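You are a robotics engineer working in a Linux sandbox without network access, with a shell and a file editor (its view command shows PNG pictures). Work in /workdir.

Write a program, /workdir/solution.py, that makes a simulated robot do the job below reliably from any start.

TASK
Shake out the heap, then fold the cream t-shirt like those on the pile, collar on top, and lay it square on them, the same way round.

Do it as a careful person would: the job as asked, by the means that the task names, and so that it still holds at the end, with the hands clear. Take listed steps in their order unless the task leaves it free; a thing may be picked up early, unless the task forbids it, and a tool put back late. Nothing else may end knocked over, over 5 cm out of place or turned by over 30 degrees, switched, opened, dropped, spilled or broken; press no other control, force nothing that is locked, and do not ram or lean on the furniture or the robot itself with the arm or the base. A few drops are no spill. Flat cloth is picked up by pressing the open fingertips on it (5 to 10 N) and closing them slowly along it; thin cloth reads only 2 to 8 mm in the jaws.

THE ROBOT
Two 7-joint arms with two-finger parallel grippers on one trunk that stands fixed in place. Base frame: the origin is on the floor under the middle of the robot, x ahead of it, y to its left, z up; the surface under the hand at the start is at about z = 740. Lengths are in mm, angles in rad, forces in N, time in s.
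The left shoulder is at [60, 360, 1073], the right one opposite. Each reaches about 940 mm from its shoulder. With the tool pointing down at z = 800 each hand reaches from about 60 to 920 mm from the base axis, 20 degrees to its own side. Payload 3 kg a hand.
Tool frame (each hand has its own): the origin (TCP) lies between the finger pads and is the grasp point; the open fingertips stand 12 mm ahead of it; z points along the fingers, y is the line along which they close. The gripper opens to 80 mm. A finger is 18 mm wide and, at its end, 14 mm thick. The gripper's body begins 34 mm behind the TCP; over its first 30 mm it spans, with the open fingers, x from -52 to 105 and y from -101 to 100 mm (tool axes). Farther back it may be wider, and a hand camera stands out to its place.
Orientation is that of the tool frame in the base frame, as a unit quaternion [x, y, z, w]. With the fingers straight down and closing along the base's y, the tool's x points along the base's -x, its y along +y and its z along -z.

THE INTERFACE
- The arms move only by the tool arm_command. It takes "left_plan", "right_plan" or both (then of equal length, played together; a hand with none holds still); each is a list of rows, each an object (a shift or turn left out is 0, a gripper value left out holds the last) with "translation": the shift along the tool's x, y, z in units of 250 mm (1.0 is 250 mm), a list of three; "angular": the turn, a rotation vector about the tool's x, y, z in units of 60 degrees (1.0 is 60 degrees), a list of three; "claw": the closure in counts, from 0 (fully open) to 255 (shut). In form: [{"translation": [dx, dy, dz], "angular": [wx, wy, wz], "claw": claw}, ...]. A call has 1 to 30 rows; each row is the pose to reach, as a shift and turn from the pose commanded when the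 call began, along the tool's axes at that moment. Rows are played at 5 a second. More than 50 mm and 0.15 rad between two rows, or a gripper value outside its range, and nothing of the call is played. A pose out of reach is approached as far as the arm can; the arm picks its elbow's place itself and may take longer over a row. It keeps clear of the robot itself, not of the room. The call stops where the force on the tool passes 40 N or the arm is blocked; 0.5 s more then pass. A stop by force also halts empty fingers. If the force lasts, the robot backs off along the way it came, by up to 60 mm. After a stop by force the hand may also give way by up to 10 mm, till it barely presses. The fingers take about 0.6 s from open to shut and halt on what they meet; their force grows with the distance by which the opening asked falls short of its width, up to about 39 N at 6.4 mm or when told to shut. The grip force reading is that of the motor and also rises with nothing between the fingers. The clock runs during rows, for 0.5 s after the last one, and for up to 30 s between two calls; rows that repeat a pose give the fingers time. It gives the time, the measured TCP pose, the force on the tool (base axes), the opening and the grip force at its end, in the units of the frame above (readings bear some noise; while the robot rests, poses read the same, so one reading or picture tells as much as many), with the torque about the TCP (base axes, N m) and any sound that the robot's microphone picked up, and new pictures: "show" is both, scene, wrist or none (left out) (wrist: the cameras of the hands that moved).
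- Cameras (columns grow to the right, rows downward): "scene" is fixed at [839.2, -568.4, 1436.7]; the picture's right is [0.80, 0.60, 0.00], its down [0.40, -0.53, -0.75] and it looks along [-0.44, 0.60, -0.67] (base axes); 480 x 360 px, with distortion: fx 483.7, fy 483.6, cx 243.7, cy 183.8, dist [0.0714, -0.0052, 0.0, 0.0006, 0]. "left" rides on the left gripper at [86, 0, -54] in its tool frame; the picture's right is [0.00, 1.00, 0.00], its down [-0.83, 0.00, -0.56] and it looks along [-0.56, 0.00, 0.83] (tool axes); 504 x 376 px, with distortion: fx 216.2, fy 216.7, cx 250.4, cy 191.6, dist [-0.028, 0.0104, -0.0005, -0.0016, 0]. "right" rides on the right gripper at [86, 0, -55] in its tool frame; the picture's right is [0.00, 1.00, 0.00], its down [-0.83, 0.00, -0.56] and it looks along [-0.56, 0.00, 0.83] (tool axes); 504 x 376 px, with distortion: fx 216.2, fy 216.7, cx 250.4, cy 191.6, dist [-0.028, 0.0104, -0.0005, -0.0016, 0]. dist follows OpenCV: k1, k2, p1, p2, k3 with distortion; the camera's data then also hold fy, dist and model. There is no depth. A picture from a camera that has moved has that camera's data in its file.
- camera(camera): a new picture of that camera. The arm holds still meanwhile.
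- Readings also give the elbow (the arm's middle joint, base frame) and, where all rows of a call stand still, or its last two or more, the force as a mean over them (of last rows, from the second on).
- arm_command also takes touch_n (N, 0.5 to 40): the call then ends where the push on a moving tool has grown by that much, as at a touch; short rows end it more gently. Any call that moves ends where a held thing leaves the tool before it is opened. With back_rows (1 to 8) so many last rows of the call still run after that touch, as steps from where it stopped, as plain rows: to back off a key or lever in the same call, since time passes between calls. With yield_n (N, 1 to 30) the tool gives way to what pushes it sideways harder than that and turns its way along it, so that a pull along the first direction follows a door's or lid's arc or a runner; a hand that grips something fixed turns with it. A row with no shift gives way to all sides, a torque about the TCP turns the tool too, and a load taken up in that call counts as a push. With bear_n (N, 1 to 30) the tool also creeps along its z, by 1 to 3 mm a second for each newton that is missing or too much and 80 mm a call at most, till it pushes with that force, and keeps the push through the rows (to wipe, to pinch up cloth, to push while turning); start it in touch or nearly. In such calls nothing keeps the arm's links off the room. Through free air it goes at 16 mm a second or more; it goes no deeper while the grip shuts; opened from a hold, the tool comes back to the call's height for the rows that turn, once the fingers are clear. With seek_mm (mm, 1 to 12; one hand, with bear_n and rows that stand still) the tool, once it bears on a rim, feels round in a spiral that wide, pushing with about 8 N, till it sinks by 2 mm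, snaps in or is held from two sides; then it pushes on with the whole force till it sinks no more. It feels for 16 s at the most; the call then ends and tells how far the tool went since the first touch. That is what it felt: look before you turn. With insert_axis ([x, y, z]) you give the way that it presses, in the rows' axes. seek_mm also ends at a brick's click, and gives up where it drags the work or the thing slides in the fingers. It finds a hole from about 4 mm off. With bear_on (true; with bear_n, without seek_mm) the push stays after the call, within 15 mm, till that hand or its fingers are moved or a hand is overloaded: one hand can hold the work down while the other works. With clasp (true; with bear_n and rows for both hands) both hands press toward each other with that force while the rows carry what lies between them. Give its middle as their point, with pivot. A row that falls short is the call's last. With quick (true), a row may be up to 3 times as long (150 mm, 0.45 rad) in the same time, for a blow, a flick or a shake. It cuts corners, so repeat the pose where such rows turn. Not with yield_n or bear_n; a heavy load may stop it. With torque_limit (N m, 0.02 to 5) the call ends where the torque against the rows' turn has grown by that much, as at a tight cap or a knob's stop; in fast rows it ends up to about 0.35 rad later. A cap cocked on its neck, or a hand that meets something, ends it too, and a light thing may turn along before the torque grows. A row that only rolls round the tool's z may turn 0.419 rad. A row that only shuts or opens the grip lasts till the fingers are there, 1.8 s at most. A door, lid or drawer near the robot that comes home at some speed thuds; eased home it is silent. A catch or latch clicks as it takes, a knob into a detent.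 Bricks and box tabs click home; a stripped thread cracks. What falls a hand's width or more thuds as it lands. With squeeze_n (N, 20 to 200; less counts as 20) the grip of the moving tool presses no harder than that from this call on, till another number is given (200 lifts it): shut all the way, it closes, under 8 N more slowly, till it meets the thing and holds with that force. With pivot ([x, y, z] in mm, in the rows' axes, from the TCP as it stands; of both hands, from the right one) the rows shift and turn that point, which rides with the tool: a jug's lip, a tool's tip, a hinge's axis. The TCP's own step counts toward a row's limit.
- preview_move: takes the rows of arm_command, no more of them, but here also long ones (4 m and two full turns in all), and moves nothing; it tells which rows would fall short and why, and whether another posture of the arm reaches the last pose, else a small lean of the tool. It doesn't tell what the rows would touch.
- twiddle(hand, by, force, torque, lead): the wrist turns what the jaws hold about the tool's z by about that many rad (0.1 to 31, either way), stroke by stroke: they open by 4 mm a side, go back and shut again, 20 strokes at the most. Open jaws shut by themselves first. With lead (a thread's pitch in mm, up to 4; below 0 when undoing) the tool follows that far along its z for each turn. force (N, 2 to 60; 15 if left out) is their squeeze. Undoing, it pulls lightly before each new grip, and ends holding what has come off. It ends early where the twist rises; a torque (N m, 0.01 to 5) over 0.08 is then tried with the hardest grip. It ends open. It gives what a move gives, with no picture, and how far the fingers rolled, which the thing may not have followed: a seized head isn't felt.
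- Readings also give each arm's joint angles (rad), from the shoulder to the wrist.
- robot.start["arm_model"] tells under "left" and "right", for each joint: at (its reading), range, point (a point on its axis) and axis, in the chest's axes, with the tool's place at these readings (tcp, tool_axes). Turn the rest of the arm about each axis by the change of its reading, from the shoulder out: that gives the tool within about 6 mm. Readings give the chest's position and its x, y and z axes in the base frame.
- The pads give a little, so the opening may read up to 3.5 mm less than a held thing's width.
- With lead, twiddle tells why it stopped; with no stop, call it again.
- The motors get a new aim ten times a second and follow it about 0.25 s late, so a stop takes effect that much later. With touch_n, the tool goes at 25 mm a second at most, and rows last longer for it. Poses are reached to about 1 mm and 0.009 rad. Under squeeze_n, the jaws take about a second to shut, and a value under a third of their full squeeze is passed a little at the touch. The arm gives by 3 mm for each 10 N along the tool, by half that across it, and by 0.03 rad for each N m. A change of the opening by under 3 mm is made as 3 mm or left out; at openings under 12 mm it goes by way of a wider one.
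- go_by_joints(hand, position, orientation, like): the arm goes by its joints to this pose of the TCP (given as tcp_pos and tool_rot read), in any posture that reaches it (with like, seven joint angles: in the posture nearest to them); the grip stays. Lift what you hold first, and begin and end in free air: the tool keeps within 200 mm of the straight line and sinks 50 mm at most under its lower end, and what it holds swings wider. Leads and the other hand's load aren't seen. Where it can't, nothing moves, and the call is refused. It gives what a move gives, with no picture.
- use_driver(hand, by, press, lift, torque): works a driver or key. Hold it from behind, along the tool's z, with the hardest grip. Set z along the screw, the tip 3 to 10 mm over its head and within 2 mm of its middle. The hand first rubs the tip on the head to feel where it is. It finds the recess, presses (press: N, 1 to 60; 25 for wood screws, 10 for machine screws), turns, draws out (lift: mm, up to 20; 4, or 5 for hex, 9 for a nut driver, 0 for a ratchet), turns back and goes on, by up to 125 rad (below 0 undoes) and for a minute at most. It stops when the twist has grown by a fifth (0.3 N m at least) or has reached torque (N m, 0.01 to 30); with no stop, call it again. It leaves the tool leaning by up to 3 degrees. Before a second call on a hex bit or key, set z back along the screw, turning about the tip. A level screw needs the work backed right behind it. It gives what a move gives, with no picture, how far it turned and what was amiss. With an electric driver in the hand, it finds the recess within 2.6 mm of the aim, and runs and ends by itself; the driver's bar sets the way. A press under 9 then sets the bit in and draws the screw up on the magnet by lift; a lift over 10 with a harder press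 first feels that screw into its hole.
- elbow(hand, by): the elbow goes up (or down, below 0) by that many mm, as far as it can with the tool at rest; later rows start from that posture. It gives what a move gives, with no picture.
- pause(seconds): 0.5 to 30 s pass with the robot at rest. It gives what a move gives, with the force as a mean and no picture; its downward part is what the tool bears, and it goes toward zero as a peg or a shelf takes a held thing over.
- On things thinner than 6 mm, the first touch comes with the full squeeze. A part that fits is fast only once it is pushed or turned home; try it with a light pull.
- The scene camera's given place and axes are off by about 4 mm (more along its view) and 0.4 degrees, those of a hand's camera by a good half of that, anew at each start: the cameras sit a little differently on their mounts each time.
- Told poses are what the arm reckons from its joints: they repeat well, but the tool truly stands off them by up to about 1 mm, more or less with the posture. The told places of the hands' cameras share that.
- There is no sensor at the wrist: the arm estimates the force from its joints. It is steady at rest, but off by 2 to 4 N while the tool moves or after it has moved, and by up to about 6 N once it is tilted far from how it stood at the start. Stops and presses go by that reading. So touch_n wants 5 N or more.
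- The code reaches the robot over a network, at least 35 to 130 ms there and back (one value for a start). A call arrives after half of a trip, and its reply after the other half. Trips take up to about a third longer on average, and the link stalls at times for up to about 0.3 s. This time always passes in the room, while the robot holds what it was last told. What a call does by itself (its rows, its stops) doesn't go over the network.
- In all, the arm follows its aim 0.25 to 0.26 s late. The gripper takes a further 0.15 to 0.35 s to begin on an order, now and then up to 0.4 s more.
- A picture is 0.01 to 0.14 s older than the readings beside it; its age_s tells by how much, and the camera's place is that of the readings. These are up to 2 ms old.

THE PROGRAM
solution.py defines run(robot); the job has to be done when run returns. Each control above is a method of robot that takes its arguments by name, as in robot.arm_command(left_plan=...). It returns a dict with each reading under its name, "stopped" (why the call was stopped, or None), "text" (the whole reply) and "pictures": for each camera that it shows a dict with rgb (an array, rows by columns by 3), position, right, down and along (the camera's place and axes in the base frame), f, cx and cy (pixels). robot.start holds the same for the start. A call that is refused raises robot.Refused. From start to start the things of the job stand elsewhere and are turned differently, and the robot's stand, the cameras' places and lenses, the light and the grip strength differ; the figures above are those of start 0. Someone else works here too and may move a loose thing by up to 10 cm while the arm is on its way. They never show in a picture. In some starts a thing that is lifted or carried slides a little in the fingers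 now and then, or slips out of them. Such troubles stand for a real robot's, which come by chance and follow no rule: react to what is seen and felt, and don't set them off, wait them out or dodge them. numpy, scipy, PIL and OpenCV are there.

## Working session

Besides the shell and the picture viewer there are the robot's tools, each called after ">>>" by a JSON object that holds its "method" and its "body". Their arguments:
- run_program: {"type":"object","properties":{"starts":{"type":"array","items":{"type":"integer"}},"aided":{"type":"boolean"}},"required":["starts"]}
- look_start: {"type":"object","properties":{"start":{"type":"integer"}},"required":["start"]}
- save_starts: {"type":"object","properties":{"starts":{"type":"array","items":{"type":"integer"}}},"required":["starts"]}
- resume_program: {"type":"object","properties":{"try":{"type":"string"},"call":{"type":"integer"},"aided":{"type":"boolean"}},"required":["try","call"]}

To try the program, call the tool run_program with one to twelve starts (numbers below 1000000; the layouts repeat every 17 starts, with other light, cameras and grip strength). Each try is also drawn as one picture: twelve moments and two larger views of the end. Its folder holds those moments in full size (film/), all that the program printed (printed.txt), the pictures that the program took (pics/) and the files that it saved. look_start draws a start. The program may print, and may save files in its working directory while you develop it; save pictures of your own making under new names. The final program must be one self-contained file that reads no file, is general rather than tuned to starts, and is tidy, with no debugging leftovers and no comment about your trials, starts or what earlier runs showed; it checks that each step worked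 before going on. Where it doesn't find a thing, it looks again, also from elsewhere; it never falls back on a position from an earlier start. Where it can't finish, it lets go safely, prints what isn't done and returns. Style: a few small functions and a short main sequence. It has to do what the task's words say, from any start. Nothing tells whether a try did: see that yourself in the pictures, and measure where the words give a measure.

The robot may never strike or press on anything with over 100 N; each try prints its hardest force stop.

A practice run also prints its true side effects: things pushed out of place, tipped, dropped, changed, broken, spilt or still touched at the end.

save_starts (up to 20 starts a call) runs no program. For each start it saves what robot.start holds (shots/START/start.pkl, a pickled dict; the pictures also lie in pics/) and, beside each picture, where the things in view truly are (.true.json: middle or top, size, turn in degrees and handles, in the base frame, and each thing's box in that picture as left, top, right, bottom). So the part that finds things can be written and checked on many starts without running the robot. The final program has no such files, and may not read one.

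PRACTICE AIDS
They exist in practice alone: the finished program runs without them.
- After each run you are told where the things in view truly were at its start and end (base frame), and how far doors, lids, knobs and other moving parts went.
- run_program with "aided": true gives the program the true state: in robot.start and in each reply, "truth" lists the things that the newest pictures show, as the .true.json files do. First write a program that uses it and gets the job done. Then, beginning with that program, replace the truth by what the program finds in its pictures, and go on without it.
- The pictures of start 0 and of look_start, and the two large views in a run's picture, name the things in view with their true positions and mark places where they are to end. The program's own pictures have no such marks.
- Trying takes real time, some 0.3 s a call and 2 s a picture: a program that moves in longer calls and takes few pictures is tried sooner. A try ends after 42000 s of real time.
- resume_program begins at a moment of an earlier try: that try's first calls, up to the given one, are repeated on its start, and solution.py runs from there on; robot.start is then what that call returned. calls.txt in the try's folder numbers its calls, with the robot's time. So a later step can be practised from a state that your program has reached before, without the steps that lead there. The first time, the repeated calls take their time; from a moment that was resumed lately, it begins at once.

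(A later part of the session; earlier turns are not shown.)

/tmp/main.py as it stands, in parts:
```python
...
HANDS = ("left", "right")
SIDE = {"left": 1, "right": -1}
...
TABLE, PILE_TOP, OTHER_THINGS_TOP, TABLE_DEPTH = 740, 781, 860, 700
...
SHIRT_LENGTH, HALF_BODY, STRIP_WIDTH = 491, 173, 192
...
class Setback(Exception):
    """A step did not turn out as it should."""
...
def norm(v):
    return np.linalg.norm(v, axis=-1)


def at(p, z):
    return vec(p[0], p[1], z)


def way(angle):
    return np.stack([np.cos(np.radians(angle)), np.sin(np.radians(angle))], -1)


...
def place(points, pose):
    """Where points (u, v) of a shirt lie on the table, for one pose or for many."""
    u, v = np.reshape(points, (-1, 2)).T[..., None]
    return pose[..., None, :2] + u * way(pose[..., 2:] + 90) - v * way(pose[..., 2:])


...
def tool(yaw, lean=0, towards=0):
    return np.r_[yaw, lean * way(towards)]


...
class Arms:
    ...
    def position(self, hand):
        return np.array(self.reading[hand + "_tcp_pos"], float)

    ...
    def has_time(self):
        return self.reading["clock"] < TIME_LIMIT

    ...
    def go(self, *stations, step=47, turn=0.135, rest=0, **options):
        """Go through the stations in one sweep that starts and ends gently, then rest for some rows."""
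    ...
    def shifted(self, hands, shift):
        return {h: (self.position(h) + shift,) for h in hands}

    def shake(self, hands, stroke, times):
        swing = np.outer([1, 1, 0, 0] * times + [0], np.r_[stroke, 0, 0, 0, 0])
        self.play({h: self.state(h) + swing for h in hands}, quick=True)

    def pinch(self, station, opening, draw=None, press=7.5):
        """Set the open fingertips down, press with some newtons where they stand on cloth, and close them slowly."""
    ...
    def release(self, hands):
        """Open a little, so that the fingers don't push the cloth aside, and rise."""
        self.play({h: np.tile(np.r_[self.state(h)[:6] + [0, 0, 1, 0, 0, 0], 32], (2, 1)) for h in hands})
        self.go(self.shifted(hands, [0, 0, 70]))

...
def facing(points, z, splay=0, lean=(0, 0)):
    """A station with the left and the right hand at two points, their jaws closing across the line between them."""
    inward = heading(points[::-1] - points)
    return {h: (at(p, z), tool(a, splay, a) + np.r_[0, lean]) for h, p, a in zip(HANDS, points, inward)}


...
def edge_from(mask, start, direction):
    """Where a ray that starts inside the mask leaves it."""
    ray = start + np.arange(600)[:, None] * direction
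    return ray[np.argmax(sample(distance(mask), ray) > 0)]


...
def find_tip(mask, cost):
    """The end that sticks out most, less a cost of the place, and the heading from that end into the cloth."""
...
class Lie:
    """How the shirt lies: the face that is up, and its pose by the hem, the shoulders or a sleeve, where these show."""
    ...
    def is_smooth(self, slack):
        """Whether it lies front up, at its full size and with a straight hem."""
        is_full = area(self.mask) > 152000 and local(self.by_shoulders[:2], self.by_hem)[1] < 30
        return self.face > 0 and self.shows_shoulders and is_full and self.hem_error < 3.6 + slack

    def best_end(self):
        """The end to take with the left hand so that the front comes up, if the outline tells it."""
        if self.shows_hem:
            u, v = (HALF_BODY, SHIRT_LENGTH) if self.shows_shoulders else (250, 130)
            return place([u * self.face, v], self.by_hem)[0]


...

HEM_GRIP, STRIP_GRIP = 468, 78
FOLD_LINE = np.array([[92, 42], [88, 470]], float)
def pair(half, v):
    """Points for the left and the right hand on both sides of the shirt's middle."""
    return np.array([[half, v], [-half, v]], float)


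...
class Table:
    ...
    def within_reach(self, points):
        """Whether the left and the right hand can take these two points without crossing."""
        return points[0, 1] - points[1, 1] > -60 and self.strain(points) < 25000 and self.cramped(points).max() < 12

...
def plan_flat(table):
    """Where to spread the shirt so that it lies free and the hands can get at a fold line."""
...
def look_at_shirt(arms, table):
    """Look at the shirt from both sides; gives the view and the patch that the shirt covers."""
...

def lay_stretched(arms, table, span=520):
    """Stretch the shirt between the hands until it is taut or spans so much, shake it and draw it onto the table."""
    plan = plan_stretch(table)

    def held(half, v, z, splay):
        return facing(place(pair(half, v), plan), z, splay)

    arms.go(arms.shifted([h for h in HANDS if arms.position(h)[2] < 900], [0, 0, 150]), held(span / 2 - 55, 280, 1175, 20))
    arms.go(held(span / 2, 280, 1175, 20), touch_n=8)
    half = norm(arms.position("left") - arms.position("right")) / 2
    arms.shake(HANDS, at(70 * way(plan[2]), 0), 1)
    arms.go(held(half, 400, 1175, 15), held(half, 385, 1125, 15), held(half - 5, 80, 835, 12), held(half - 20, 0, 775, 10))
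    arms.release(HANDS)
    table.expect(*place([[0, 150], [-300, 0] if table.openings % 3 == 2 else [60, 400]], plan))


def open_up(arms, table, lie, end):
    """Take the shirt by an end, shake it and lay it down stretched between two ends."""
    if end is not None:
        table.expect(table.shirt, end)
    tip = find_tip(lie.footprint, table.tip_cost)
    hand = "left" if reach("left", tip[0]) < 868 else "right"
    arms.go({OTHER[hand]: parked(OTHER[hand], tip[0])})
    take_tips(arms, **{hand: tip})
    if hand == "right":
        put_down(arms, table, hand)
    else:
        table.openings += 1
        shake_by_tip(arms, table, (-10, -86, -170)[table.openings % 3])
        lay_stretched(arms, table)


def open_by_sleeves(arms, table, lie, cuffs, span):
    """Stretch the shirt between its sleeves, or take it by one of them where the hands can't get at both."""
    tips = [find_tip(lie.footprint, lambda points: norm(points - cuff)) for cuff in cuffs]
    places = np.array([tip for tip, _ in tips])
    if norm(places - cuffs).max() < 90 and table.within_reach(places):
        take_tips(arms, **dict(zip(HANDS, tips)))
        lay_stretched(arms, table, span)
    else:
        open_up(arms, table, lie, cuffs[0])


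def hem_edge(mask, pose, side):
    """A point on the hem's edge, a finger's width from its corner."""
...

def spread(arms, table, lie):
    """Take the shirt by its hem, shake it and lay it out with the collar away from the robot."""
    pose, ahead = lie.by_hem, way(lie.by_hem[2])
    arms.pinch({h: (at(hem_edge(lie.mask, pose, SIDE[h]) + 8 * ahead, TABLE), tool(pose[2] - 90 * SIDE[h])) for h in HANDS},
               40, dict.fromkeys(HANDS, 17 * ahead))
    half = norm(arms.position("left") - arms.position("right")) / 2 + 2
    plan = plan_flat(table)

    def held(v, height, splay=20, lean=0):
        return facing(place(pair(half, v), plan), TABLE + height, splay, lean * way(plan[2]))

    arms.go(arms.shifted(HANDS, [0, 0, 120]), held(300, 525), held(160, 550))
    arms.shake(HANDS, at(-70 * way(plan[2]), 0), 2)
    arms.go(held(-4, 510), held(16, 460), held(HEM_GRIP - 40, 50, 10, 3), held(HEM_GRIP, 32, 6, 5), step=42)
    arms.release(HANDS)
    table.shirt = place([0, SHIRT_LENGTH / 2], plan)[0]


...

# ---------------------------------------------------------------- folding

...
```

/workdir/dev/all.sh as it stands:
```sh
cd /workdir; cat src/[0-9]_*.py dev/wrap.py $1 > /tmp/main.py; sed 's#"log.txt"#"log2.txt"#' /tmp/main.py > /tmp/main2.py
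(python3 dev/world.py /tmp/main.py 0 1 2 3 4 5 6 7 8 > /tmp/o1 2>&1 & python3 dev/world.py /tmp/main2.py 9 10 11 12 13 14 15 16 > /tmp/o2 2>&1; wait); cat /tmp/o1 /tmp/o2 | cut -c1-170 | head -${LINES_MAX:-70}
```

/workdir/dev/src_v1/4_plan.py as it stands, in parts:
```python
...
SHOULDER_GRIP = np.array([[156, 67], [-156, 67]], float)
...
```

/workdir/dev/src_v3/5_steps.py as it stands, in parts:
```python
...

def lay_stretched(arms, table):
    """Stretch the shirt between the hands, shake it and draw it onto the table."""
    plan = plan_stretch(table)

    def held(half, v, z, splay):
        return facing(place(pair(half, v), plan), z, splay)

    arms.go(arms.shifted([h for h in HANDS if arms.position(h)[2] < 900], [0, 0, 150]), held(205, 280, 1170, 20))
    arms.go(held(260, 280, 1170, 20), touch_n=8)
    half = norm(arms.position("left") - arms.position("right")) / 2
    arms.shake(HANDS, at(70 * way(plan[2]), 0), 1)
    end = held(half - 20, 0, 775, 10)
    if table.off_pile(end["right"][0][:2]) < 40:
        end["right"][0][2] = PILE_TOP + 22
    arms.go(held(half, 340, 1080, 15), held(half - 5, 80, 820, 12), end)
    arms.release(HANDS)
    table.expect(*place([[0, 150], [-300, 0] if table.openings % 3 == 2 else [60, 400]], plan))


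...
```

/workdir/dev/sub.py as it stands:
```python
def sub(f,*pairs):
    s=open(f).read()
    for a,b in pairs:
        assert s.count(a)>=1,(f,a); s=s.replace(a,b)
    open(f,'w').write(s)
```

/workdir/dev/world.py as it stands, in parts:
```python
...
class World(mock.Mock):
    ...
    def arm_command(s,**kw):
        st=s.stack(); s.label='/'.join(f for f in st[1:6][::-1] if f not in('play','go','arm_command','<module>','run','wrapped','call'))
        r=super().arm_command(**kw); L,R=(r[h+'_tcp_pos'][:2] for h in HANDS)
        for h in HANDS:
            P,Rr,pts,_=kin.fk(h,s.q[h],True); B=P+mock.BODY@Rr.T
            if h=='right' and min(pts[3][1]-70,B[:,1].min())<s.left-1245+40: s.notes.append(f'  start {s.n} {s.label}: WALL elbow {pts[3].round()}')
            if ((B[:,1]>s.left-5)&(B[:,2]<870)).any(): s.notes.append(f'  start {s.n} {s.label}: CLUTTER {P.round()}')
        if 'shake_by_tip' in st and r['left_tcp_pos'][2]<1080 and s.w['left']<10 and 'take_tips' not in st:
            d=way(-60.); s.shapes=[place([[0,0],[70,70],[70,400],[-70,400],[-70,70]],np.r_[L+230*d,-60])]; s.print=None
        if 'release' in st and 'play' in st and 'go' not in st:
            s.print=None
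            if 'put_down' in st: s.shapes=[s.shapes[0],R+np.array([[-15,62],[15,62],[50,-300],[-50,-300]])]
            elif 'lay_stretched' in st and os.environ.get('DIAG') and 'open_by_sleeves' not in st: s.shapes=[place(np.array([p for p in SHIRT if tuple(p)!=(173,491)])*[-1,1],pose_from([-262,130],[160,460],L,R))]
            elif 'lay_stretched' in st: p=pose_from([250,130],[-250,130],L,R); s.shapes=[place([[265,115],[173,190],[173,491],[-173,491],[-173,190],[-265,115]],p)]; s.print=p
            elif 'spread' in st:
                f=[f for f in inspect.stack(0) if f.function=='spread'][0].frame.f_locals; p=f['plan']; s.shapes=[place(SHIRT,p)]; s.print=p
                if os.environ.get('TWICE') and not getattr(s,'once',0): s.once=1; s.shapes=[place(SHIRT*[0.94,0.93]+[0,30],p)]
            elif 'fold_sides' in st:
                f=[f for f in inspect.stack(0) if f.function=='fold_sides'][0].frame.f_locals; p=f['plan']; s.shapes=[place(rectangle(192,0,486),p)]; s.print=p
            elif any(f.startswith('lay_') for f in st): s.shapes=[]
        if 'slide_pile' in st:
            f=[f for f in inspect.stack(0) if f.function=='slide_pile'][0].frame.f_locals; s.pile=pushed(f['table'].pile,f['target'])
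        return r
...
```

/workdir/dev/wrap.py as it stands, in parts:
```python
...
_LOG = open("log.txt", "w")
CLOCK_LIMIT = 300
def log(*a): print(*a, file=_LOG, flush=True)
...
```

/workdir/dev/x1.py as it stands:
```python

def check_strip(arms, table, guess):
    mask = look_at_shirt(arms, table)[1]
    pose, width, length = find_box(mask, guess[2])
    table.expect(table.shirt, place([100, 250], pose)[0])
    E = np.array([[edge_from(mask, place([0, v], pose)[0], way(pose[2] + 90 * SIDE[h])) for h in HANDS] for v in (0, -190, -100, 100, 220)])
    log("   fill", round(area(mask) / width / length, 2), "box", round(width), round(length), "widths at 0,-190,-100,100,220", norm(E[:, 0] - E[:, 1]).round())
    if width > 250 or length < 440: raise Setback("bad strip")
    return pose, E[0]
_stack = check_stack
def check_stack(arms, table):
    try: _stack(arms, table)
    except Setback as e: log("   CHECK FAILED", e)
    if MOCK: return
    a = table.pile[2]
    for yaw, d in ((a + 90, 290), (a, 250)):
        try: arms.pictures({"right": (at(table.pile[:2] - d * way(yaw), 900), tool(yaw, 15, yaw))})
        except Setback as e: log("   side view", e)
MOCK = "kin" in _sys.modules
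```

View /tmp/a.png

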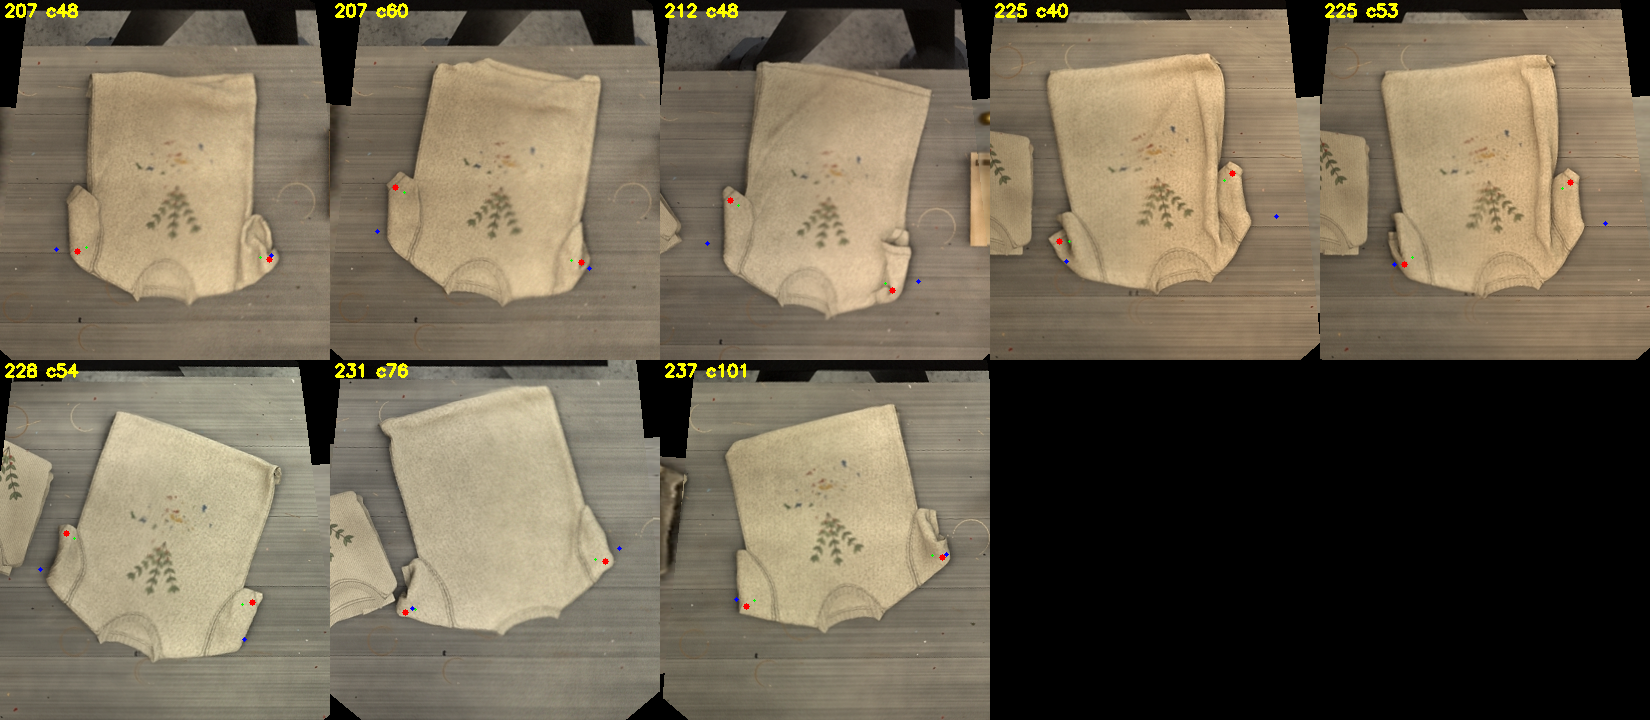

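```bash
cd /workdir && cat > /tmp/edit6.py <<'E'
exec(open('/workdir/dev/sub.py').read())
s=open('src/5_steps.py').read()
a=s.index('def spread('); b=s.index('# ---------------------------------------------------------------- folding')
s=s[:a]+'''def spread(arms, table, grip, free_end):
    """Shake the shirt, held across this far from its collar, and lay it out from its free end, the collar away from the robot."""
    half = norm(arms.position("left") - arms.position("right")) / 2 + 2
    plan, length, sign = plan_flat(table), abs(grip - free_end), np.sign(grip - free_end)
    onward = -sign * way(plan[2])

    def held(run, height, splay=20, lean=0):
        return facing(place(pair(half, free_end + sign * run), plan), TABLE + height, splay, -lean * onward)

    arms.go(arms.shifted(HANDS, [0, 0, 120]), held(300, length + 57), held(160, length + 82))
    arms.shake(HANDS, at(70 * onward, 0), 2)
    arms.go(held(-4, length + 42), held(16, length - 8), held(length - 40, 50, 10, 3), held(length, 32, 6, 5), step=42)
    arms.release(HANDS)
    table.shirt = place([0, SHIRT_LENGTH / 2], plan)[0]


def spread_by_hem(arms, table, lie):
    pose, ahead = lie.by_hem, way(lie.by_hem[2])
    arms.pinch({h: (at(hem_edge(lie.mask, pose, SIDE[h]) + 8 * ahead, TABLE), tool(pose[2] - 90 * SIDE[h])) for h in HANDS},
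               40, dict.fromkeys(HANDS, 17 * ahead))
    spread(arms, table, HEM_GRIP, 0)


def spread_by_shoulders(arms, table, lie):
    pose, ahead = lie.by_shoulders, way(lie.by_shoulders[2])
    grips = [edge_from(lie.mask, p, ahead) - 24 * ahead for p in place(pair(150, 150), pose)]
    arms.pinch({h: (at(p, TABLE), tool(pose[2])) for h, p in zip(HANDS, grips)},
               44, {h: 15 * way(pose[2] - 90 * SIDE[h]) for h in HANDS})
    spread(arms, table, SHOULDER_GRIP, SHIRT_LENGTH + 6)


def shake_out(arms, table, afresh):
    """Shake, stretch and spread the shirt until it lies smooth, front up and collar away; tells how it lies then."""
    spreads = 0
    while arms.has_time():
        lie = Lie(*look_at_shirt(arms, table))
        if lie.is_smooth(0.4 * spreads) and not afresh:
            return lie
        promising = lie.shows_hem and lie.face > 0 and spreads < 4 and not afresh
        if promising and spreads % 2 and lie.shows_shoulders and table.within_reach(place(pair(150, SHOULDER_GRIP), lie.by_shoulders)):
            spread_by_shoulders(arms, table, lie)
        elif promising and table.within_reach(place(pair(156, HEM_GRIP), lie.by_hem)):
            spread_by_hem(arms, table, lie)
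        elif lie.shows_sleeve and not afresh:
            open_by_sleeves(arms, table, lie)
        else:
            open_up(arms, table, lie, lie.best_end())
        spreads, afresh = spreads + 1 if promising else 0, False
    raise Setback("the shirt does not lie smooth")


'''+s[b:]
open('src/5_steps.py','w').write(s)
sub('src/5_steps.py',
('''def lay_stretched(arms, table, span=520):
    """Stretch the shirt between the hands until it is taut or spans so much, shake it and draw it onto the table."""''','''def lay_stretched(arms, table):
    """Stretch the shirt between the hands, shake it and draw it onto the table."""'''),
('held(span / 2 - 55, 280','held(205, 280'),('held(span / 2, 280','held(260, 280'),
('lie, cuffs, span):','lie):'),('lay_stretched(arms, table, span)','lay_stretched(arms, table)'),
('''    tips = [find_tip(lie.footprint''','''    cuffs = place(pair(255 * lie.face, 105), lie.by_sleeve)
    tips = [find_tip(lie.footprint'''))
sub('src/4_plan.py',('HEM_GRIP, STRIP_GRIP = 468, 78','SHOULDER_GRIP, HEM_GRIP, STRIP_GRIP = 72, 468, 78'))
sub('src/3_see.py',('3.6 + slack','3.7 + slack'))
sub('dev/world.py',("s.shapes=[place(SHIRT*[0.94,0.93]+[0,30],p)]","s.shapes=[place(np.minimum(SHIRT,[999,440]),p)]"))
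E
python3 /tmp/edit6.py; TWICE=1 bash dev/all.sh dev/x1.py | grep -v "lies folded\|fold_sides"; TWICE=1 python3 dev/world.py /tmp/main.py 2 >/dev/null; grep -v "pic \|release" /tmp/mock/log.txt | sed -n 40,58p | cut -c1-140
```

```text
start 0: 194s 98 calls
  start 0 call 90 t=174 release: arms gap -3 at L[ 387. -369.  888.] R[ 450. -516.  888.]
start 1: 190s 98 calls
  start 1 call 38 t=75 pictures: left joint1 margin 0.02 at [334.  97. 874.] q=[ 2.84  0.22 -1.93  2.84  0.58  0.32 -0.97]
start 2: 164s 85 calls
start 3: 210s 109 calls
start 4: 164s 84 calls
start 5: 199s 99 calls
start 6: 164s 84 calls
start 7: 159s 82 calls
start 8: 211s 108 calls
start 9: 160s 83 calls
start 10: 168s 82 calls
start 11: 162s 84 calls
start 12: 194s 99 calls
  start 12 call 38 t=76 pictures: left joint1 margin 0.00 at [314.  84. 874.] q=[ 2.86  0.28 -1.86  2.84  0.67  0.34 -0.87]
  start 12 call 50 t=101 pictures: left joint1 margin 0.00 at [293.  74. 853.] q=[ 2.86  0.12 -1.86  2.89  0.33  0.18 -0.54]
start 13: 159s 83 calls
start 14: 160s 83 calls
start 15: 162s 83 calls
start 16: 191s 99 calls
  start 16 call 38 t=76 pictures: left joint1 margin 0.00 at [314.  83. 874.] q=[ 2.86  0.27 -1.86  2.84  0.66  0.34 -0.87]
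  start 16 call 50 t=101 pictures: left joint1 margin 0.00 at [293.  73. 853.] q=[ 2.86  0.12 -1.86  2.89  0.31  0.18 -0.53]
38 [75] look_at_shirt l [551, 323, 1080] w80.0 g20 f0 r [551, -57, 1080] w80.0 g20 f0 
39 [77] look_at_shirt/unwind l [551, 323, 1080] w80.0 g20 f0 
40 [79] look_at_shirt/unwind r [551, -57, 1080] w80.0 g20 f0 
   * look_at_shirt (, <area 163600>)
   * find_hem ([865.4, 159.1, 5.0], 1.6)
   * find_flat ([817.7, 154.3, 5.0], 0.3)
   * find_collar ([817.4, 156.7, 5.4], 0.6)
43 [83] spread_by_shoulders/pinch l [732, 297, 768] w43.9 g20 f0 r [758, -1, 768] w43.9 g20 f0 
44 [84] spread_by_shoulders/pinch l [732, 297, 755] w43.9 g20 f0 r [758, -1, 755] w43.9 g20 f0 
45 [86] spread_by_shoulders/pinch l [733, 282, 755] w4.0 g20 f0 r [757, 13, 755] w4.0 g20 f0 
   * plan_flat [816.0, 154.1, 5.0]
46 [91] spread_by_shoulders/spread l [468, 261, 1247] w4.0 g20 f0 r [492, -12, 1247] w4.0 g20 f0 
47 [93] spread/shake l [468, 261, 1247] w4.0 g20 f0 r [492, -12, 1247] w4.0 g20 f0 
48 [98] spread_by_shoulders/spread l [732, 284, 772] w4.0 g20 f0 r [756, 11, 772] w4.0 g20 f0 
51 [103] look_at_shirt l [551, 323, 1080] w80.0 g20 f0 r [551, -57, 1080] w80.0 g20 f0 
   * look_at_shirt (, <area 181428>)
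   * find_hem ([814.7, 153.7, 5.0], 1.5)
   * find_flat ([817.5, 154.8, 5.1], 0.3)
   * find_collar ([817.0, 156.1, 5.3], 0.6)
```

```bash
cd /workdir && sed -i 's/CLOCK_LIMIT = 300/CLOCK_LIMIT = 330/' dev/wrap.py && cat src/[0-9]_*.py dev/wrap.py dev/x1.py > solution.py && cp -r src dev/src_v4 && python3 dev/world.py solution.py 3 | head -3
```

```text
The shirt lies folded on the pile.
start 3: 186s 98 calls
```

>>> {"method": "run_program", "body": {"starts": [238,240,241,243,245,246,247,248,250,251,252,253], "aided": true}}

```text
start 238: the program ran to its end; ended at 217 s after 89 calls; force stops 0; side effects: none; picture: runs/027_start238/film.png
truly, at the start (base frame, mm): cream t-shirt middle [598.0, -162.0, 773.0], its own corners (two of the hem, then the upper outer ends) [[569.0, -204.0, 775.0], [561.0, -180.0, 741.0], [608.0, -122.0, 741.0], [614.0, -281.0, 751.0]], the middle of its top edge [661.0, -173.0, 742.0], 17% lying open; folded cream t-shirt middle [543.0, -515.0, 771.0], turned -81.0 degrees; small green olive panel middle [524.0, 257.0, 800.0], turned -90.0 degrees; folded cream t-shirt middle [555.0, -504.0, 750.0], turned -84.0 degrees; brass finial nut middle [434.0, 260.0, 754.0], turned 90.0 degrees; small blue lily panel middle [594.0, 285.0, 800.0], turned -90.0 degrees; brass finial nut middle [434.0, 325.0, 754.0], turned 90.0 degrees
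truly, at the end (base frame, mm): cream t-shirt middle [528.0, -511.0, 796.0], its own corners (two of the hem, then the upper outer ends) [[635.0, -462.0, 792.0], [650.0, -545.0, 789.0], [574.0, -487.0, 786.0], [583.0, -565.0, 813.0]], the middle of its top edge [643.0, -490.0, 791.0], 26% lying open; folded cream t-shirt middle [543.0, -511.0, 771.0], turned -83.0 degrees; folded cream t-shirt middle [555.0, -510.0, 750.0], turned -86.0 degrees; small green olive panel middle [524.0, 257.0, 800.0], turned -90.0 degrees; small blue lily panel middle [594.0, 285.0, 800.0], turned -90.0 degrees; brass finial nut middle [434.0, 325.0, 754.0], turned 90.0 degrees; brass finial nut middle [434.0, 260.0, 754.0], turned 90.0 degrees; gilt cornice middle [469.0, 540.0, 748.0], turned -90.0 degrees
The shirt lies folded on the pile.

start 240: the program ran to its end; ended at 334 s after 146 calls; force stops 0; side effects: smock is still touched; picture: runs/027_start240/film.png
truly, at the start (base frame, mm): cream t-shirt middle [604.0, 213.0, 773.0], its own corners (two of the hem, then the upper outer ends) [[599.0, 162.0, 775.0], [580.0, 179.0, 741.0], [594.0, 252.0, 741.0], [675.0, 116.0, 751.0]], the middle of its top edge [664.0, 233.0, 742.0], 17% lying open; small green olive panel middle [474.0, 657.0, 800.0], turned -90.0 degrees; folded cream t-shirt middle [531.0, -206.0, 771.0], turned -100.0 degrees; brass finial nut middle [384.0, 660.0, 754.0], turned 90.0 degrees; small blue lily panel middle [544.0, 685.0, 800.0], turned -90.0 degrees; folded cream t-shirt middle [540.0, -210.0, 750.0], turned -102.0 degrees; brass finial nut middle [384.0, 725.0, 754.0], turned 90.0 degrees; small red jug panel middle [614.0, 713.0, 800.0], turned -90.0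 degrees
truly, at the end (base frame, mm): cream t-shirt middle [662.0, -232.0, 948.0], its own corners (two of the hem, then the upper outer ends) [[673.0, -187.0, 817.0], [650.0, -288.0, 830.0], [675.0, -205.0, 896.0], [636.0, -241.0, 882.0]], the middle of its top edge [679.0, -239.0, 832.0], 9% lying open; folded cream t-shirt middle [531.0, -206.0, 771.0], turned -100.0 degrees; folded cream t-shirt middle [540.0, -210.0, 750.0], turned -102.0 degrees
time limit of the harness

start 241: the program ran to its end; ended at 332 s after 149 calls; force stops 0; side effects: smock is still touched; picture: runs/027_start241/film.png
truly, at the start (base frame, mm): cream t-shirt middle [589.0, -283.0, 773.0], its own corners (two of the hem, then the upper outer ends) [[555.0, -322.0, 775.0], [550.0, -297.0, 741.0], [604.0, -245.0, 741.0], [590.0, -403.0, 751.0]], the middle of its top edge [649.0, -301.0, 742.0], 17% lying open; small green olive panel middle [474.0, 207.0, 800.0], turned -90.0 degrees; folded cream t-shirt middle [481.0, -605.0, 771.0], turned -97.0 degrees; folded cream t-shirt middle [491.0, -608.0, 750.0], turned -99.0 degrees; small blue lily panel middle [544.0, 235.0, 800.0], turned -90.0 degrees; brass finial nut middle [384.0, 210.0, 754.0], turned 90.0 degrees; brass finial nut middle [384.0, 275.0, 754.0], turned 90.0 degrees; small red jug panel middle [614.0, 263.0, 800.0], turned -90.0 degrees
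truly, at the end (base frame, mm): cream t-shirt middle [615.0, -241.0, 749.0], its own corners (two of the hem, then the upper outer ends) [[747.0, -420.0, 748.0], [604.0, -323.0, 755.0], [740.0, 18.0, 751.0], [415.0, -361.0, 751.0]], the middle of its top edge [488.0, -102.0, 748.0], 69% lying open; folded cream t-shirt middle [491.0, -608.0, 750.0], turned -99.0 degrees; folded cream t-shirt middle [481.0, -605.0, 771.0], turned -97.0 degrees
time limit of the harness

start 243: the program ran to its end; ended at 334 s after 134 calls; force stops 0; side effects: smock pile was pushed out of place; smock is still touched; picture: runs/027_start243/film.png
truly, at the start (base frame, mm): cream t-shirt middle [598.0, -161.0, 773.0], its own corners (two of the hem, then the upper outer ends) [[583.0, -211.0, 775.0], [569.0, -191.0, 741.0], [595.0, -121.0, 741.0], [650.0, -269.0, 751.0]], the middle of its top edge [660.0, -152.0, 742.0], 18% lying open; small green olive panel middle [474.0, 307.0, 800.0], turned -90.0 degrees; folded cream t-shirt middle [647.0, -552.0, 771.0], turned -120.0 degrees; brass finial nut middle [384.0, 310.0, 754.0], turned 90.0 degrees; folded cream t-shirt middle [657.0, -549.0, 750.0], turned -123.0 degrees; small blue lily panel middle [544.0, 335.0, 800.0], turned -90.0 degrees; brass finial nut middle [384.0, 375.0, 754.0], turned 90.0 degrees; small red jug panel middle [614.0, 363.0, 800.0], turned -90.0 degrees
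truly, at the end (base frame, mm): cream t-shirt middle [554.0, -43.0, 1258.0], its own corners (two of the hem, then the upper outer ends) [[493.0, -98.0, 1196.0], [618.0, -65.0, 1075.0], [571.0, -48.0, 1092.0], [520.0, -59.0, 1231.0]], the middle of its top edge [505.0, -36.0, 1189.0], 10% lying open; folded cream t-shirt middle [643.0, -550.0, 771.0], turned -159.0 degrees; folded cream t-shirt middle [643.0, -554.0, 750.0], turned -157.0 degrees
Setback: a move ended early: out of reach
Setback: a move ended early: stopped in row 6 (right hand): the held thing left the tool; the commanded pose is now the measured one
time limit of the harness

start 245: the program ran to its end; ended at 166 s after 72 calls; force stops 0; side effects: none; picture: runs/027_start245/film.png
truly, at the start (base frame, mm): cream t-shirt middle [585.0, 279.0, 773.0], its own corners (two of the hem, then the upper outer ends) [[545.0, 246.0, 775.0], [544.0, 271.0, 741.0], [605.0, 314.0, 741.0], [567.0, 160.0, 751.0]], the middle of its top edge [642.0, 251.0, 742.0], 18% lying open; small green olive panel middle [424.0, 707.0, 800.0], turned -90.0 degrees; small blue lily panel middle [494.0, 735.0, 800.0], turned -90.0 degrees; folded cream t-shirt middle [482.0, -125.0, 771.0], turned -111.0 degrees; folded cream t-shirt middle [492.0, -123.0, 750.0], turned -114.0 degrees; brass finial nut middle [334.0, 710.0, 754.0], turned 90.0 degrees; small red jug panel middle [564.0, 763.0, 800.0], turned -90.0 degrees; brass finial nut middle [334.0, 775.0, 754.0], turned 90.0 degrees
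truly, at the end (base frame, mm): cream t-shirt middle [468.0, -123.0, 796.0], its own corners (two of the hem, then the upper outer ends) [[583.0, -138.0, 800.0], [550.0, -193.0, 791.0], [537.0, -89.0, 809.0], [500.0, -174.0, 796.0]], the middle of its top edge [588.0, -162.0, 798.0], 25% lying open; folded cream t-shirt middle [482.0, -125.0, 771.0], turned -111.0 degrees; folded cream t-shirt middle [492.0, -123.0, 750.0], turned -114.0 degrees
The shirt lies folded on the pile.

start 246: the program ran to its end; ended at 235 s after 104 calls; force stops 0; side effects: none; picture: runs/027_start246/film.png
truly, at the start (base frame, mm): cream t-shirt middle [591.0, -298.0, 773.0], its own corners (two of the hem, then the upper outer ends) [[575.0, -347.0, 775.0], [561.0, -327.0, 741.0], [589.0, -257.0, 741.0], [640.0, -407.0, 751.0]], the middle of its top edge [654.0, -291.0, 742.0], 17% lying open; small green olive panel middle [524.0, 157.0, 800.0], turned -90.0 degrees; small blue lily panel middle [594.0, 185.0, 800.0], turned -90.0 degrees; small red jug panel middle [664.0, 213.0, 800.0], turned -90.0 degrees; brass finial nut middle [434.0, 160.0, 754.0], turned 90.0 degrees; folded cream t-shirt middle [623.0, -598.0, 771.0], turned -58.0 degrees; brass finial nut middle [434.0, 225.0, 754.0], turned 90.0 degrees; folded cream t-shirt middle [628.0, -589.0, 750.0], turned -61.0 degrees
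truly, at the end (base frame, mm): cream t-shirt middle [630.0, -601.0, 795.0], its own corners (two of the hem, then the upper outer ends) [[703.0, -499.0, 788.0], [775.0, -602.0, 778.0], [709.0, -562.0, 801.0], [690.0, -621.0, 795.0]], the middle of its top edge [725.0, -541.0, 790.0], 27% lying open; folded cream t-shirt middle [622.0, -594.0, 771.0], turned -61.0 degrees; folded cream t-shirt middle [632.0, -593.0, 750.0], turned -63.0 degrees; small green olive panel middle [524.0, 157.0, 800.0], turned -90.0 degrees; small blue lily panel middle [594.0, 185.0, 800.0], turned -90.0 degrees; brass finial nut middle [434.0, 225.0, 754.0], turned 90.0 degrees; small red jug panel middle [664.0, 213.0, 800.0], turned -90.0 degrees; brass finial nut middle [434.0, 160.0, 754.0], turned 90.0 degrees; gilt cornice middle [469.0, 440.0, 748.0], turned -90.0 degrees; green marble plinth middle [569.0, 440.0, 823.0], turned -90.0 degrees; gilt gable middle [399.0, 500.0, 767.0], turned -90.0 degrees
The shirt lies folded on the pile.

start 247: the program ran to its end; ended at 330 s after 158 calls; force stops 0; side effects: smock is still touched; picture: runs/027_start247/film.png
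truly, at the start (base frame, mm): cream t-shirt middle [507.0, 130.0, 773.0], its own corners (two of the hem, then the upper outer ends) [[482.0, 85.0, 775.0], [472.0, 109.0, 741.0], [514.0, 170.0, 741.0], [533.0, 13.0, 751.0]], the middle of its top edge [570.0, 124.0, 742.0], 18% lying open; small green olive panel middle [424.0, 607.0, 800.0], turned -90.0 degrees; small blue lily panel middle [494.0, 635.0, 800.0], turned -90.0 degrees; small red jug panel middle [564.0, 663.0, 800.0], turned -90.0 degrees; folded cream t-shirt middle [498.0, -287.0, 771.0], turned -71.0 degrees; folded cream t-shirt middle [507.0, -275.0, 750.0], turned -73.0 degrees
truly, at the end (base frame, mm): cream t-shirt middle [564.0, -16.0, 766.0], its own corners (two of the hem, then the upper outer ends) [[620.0, -88.0, 742.0], [557.0, 10.0, 742.0], [531.0, -60.0, 747.0], [615.0, -39.0, 775.0]], the middle of its top edge [638.0, -50.0, 742.0], 20% lying open; folded cream t-shirt middle [498.0, -287.0, 771.0], turned -71.0 degrees; folded cream t-shirt middle [507.0, -275.0, 750.0], turned -73.0 degrees
Setback: a move ended early: out of reach
Setback: no cloth is in view
Setback: no cloth is in view
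Setback: no cloth is in view
Setback: no cloth is in view
Setback: no cloth is in view
time limit of the harness

start 248: the program ran to its end; ended at 193 s after 80 calls; force stops 0; side effects: none; picture: runs/027_start248/film.png
truly, at the start (base frame, mm): cream t-shirt middle [544.0, 329.0, 773.0], its own corners (two of the hem, then the upper outer ends) [[525.0, 281.0, 775.0], [512.0, 302.0, 741.0], [544.0, 370.0, 741.0], [586.0, 217.0, 751.0]], the middle of its top edge [607.0, 333.0, 742.0], 18% lying open; folded cream t-shirt middle [598.0, -57.0, 771.0], turned -69.0 degrees; folded cream t-shirt middle [606.0, -46.0, 750.0], turned -71.0 degrees; small green olive panel middle [424.0, 707.0, 800.0], turned -90.0 degrees; small blue lily panel middle [494.0, 735.0, 800.0], turned -90.0 degrees; brass finial nut middle [334.0, 710.0, 754.0], turned 90.0 degrees
truly, at the end (base frame, mm): cream t-shirt middle [597.0, -63.0, 797.0], its own corners (two of the hem, then the upper outer ends) [[691.0, 20.0, 794.0], [720.0, -75.0, 792.0], [635.0, 2.0, 805.0], [665.0, -63.0, 797.0]], the middle of its top edge [703.0, -22.0, 794.0], 27% lying open; folded cream t-shirt middle [598.0, -57.0, 771.0], turned -69.0 degrees; folded cream t-shirt middle [606.0, -46.0, 750.0], turned -71.0 degrees
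The shirt lies folded on the pile.

start 250: the program ran to its end; ended at 191 s after 82 calls; force stops 0; side effects: none; picture: runs/027_start250/film.png
truly, at the start (base frame, mm): cream t-shirt middle [595.0, -132.0, 773.0], its own corners (two of the hem, then the upper outer ends) [[564.0, -174.0, 775.0], [557.0, -150.0, 741.0], [606.0, -93.0, 741.0], [607.0, -252.0, 751.0]], the middle of its top edge [657.0, -145.0, 742.0], 18% lying open; folded cream t-shirt middle [491.0, -555.0, 771.0], turned -112.0 degrees; folded cream t-shirt middle [501.0, -552.0, 750.0], turned -114.0 degrees; small blue lily panel middle [494.0, 385.0, 800.0], turned -90.0 degrees; small red jug panel middle [564.0, 413.0, 800.0], turned -90.0 degrees; small green olive panel middle [424.0, 357.0, 800.0], turned -90.0 degrees
truly, at the end (base frame, mm): cream t-shirt middle [496.0, -548.0, 796.0], its own corners (two of the hem, then the upper outer ends) [[597.0, -562.0, 791.0], [566.0, -651.0, 785.0], [549.0, -567.0, 792.0], [534.0, -593.0, 811.0]], the middle of its top edge [602.0, -601.0, 782.0], 28% lying open; folded cream t-shirt middle [496.0, -546.0, 771.0], turned -119.0 degrees; small green olive panel middle [424.0, 357.0, 800.0], turned -90.0 degrees; folded cream t-shirt middle [501.0, -549.0, 750.0], turned -123.0 degrees; small blue lily panel middle [494.0, 385.0, 800.0], turned -90.0 degrees; brass finial nut middle [334.0, 360.0, 754.0], turned 90.0 degrees; brass finial nut middle [334.0, 425.0, 754.0], turned 90.0 degrees
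The shirt lies folded on the pile.

start 251: the program ran to its end; ended at 332 s after 147 calls; force stops 0; side effects: smock is still touched; picture: runs/027_start251/film.png
truly, at the start (base frame, mm): cream t-shirt middle [559.0, 141.0, 773.0], its own corners (two of the hem, then the upper outer ends) [[535.0, 95.0, 775.0], [524.0, 118.0, 741.0], [564.0, 181.0, 741.0], [588.0, 24.0, 751.0]], the middle of its top edge [622.0, 137.0, 742.0], 18% lying open; small blue lily panel middle [494.0, 585.0, 800.0], turned -90.0 degrees; small green olive panel middle [424.0, 557.0, 800.0], turned -90.0 degrees; folded cream t-shirt middle [419.0, -190.0, 771.0], turned -108.0 degrees; small red jug panel middle [564.0, 613.0, 800.0], turned -90.0 degrees; folded cream t-shirt middle [428.0, -190.0, 750.0], turned -110.0 degrees
truly, at the end (base frame, mm): cream t-shirt middle [469.0, 166.0, 1020.0], its own corners (two of the hem, then the upper outer ends) [[460.0, 339.0, 814.0], [438.0, 7.0, 804.0], [431.0, -55.0, 1169.0], [504.0, 371.0, 1182.0]], the middle of its top edge [451.0, 166.0, 1020.0], 16% lying open; small green olive panel middle [424.0, 557.0, 800.0], turned -90.0 degrees; folded cream t-shirt middle [419.0, -190.0, 771.0], turned -108.0 degrees; folded cream t-shirt middle [428.0, -190.0, 750.0], turned -110.0 degrees
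time limit of the harness

start 252: the program ran to its end; ended at 332 s after 156 calls; force stops 0; side effects: smock is still touched; picture: runs/027_start252/film.png
truly, at the start (base frame, mm): cream t-shirt middle [547.0, 103.0, 773.0], its own corners (two of the hem, then the upper outer ends) [[536.0, 53.0, 775.0], [520.0, 72.0, 741.0], [541.0, 143.0, 741.0], [607.0, -1.0, 751.0]], the middle of its top edge [608.0, 117.0, 742.0], 17% lying open; small green olive panel middle [424.0, 557.0, 800.0], turned -90.0 degrees; small blue lily panel middle [494.0, 585.0, 800.0], turned -90.0 degrees; small red jug panel middle [564.0, 613.0, 800.0], turned -90.0 degrees
truly, at the end (base frame, mm): cream t-shirt middle [560.0, -59.0, 766.0], its own corners (two of the hem, then the upper outer ends) [[605.0, -108.0, 742.0], [528.0, -64.0, 742.0], [493.0, -85.0, 743.0], [545.0, -89.0, 772.0]], the middle of its top edge [639.0, -126.0, 742.0], 19% lying open; folded cream t-shirt middle [545.0, -327.0, 771.0], turned -78.0 degrees; folded cream t-shirt middle [555.0, -315.0, 750.0], turned -80.0 degrees
Setback: a move ended early: out of reach
Setback: no cloth is in view
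Setback: no cloth is in view
Setback: no cloth is in view
Setback: no cloth is in view
time limit of the harness

start 253: the program ran to its end; ended at 161 s after 68 calls; force stops 0; side effects: none; picture: runs/027_start253/film.png
truly, at the start (base frame, mm): cream t-shirt middle [565.0, 251.0, 773.0], its own corners (two of the hem, then the upper outer ends) [[545.0, 203.0, 775.0], [532.0, 225.0, 741.0], [567.0, 291.0, 741.0], [603.0, 137.0, 751.0]], the middle of its top edge [628.0, 252.0, 742.0], 18% lying open; folded cream t-shirt middle [552.0, -161.0, 771.0], turned -105.0 degrees; folded cream t-shirt middle [562.0, -162.0, 750.0], turned -108.0 degrees; small green olive panel middle [424.0, 657.0, 800.0], turned -90.0 degrees; small blue lily panel middle [494.0, 685.0, 800.0], turned -90.0 degrees; small red jug panel middle [564.0, 713.0, 800.0], turned -90.0 degrees; brass finial nut middle [334.0, 660.0, 754.0], turned 90.0 degrees; brass finial nut middle [334.0, 725.0, 754.0], turned 90.0 degrees
truly, at the end (base frame, mm): cream t-shirt middle [549.0, -160.0, 797.0], its own corners (two of the hem, then the upper outer ends) [[659.0, -160.0, 793.0], [635.0, -221.0, 791.0], [614.0, -125.0, 810.0], [603.0, -225.0, 797.0]], the middle of its top edge [665.0, -194.0, 782.0], 26% lying open; folded cream t-shirt middle [552.0, -161.0, 771.0], turned -105.0 degrees; folded cream t-shirt middle [562.0, -162.0, 750.0], turned -108.0 degrees
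The shirt lies folded on the pile.
```

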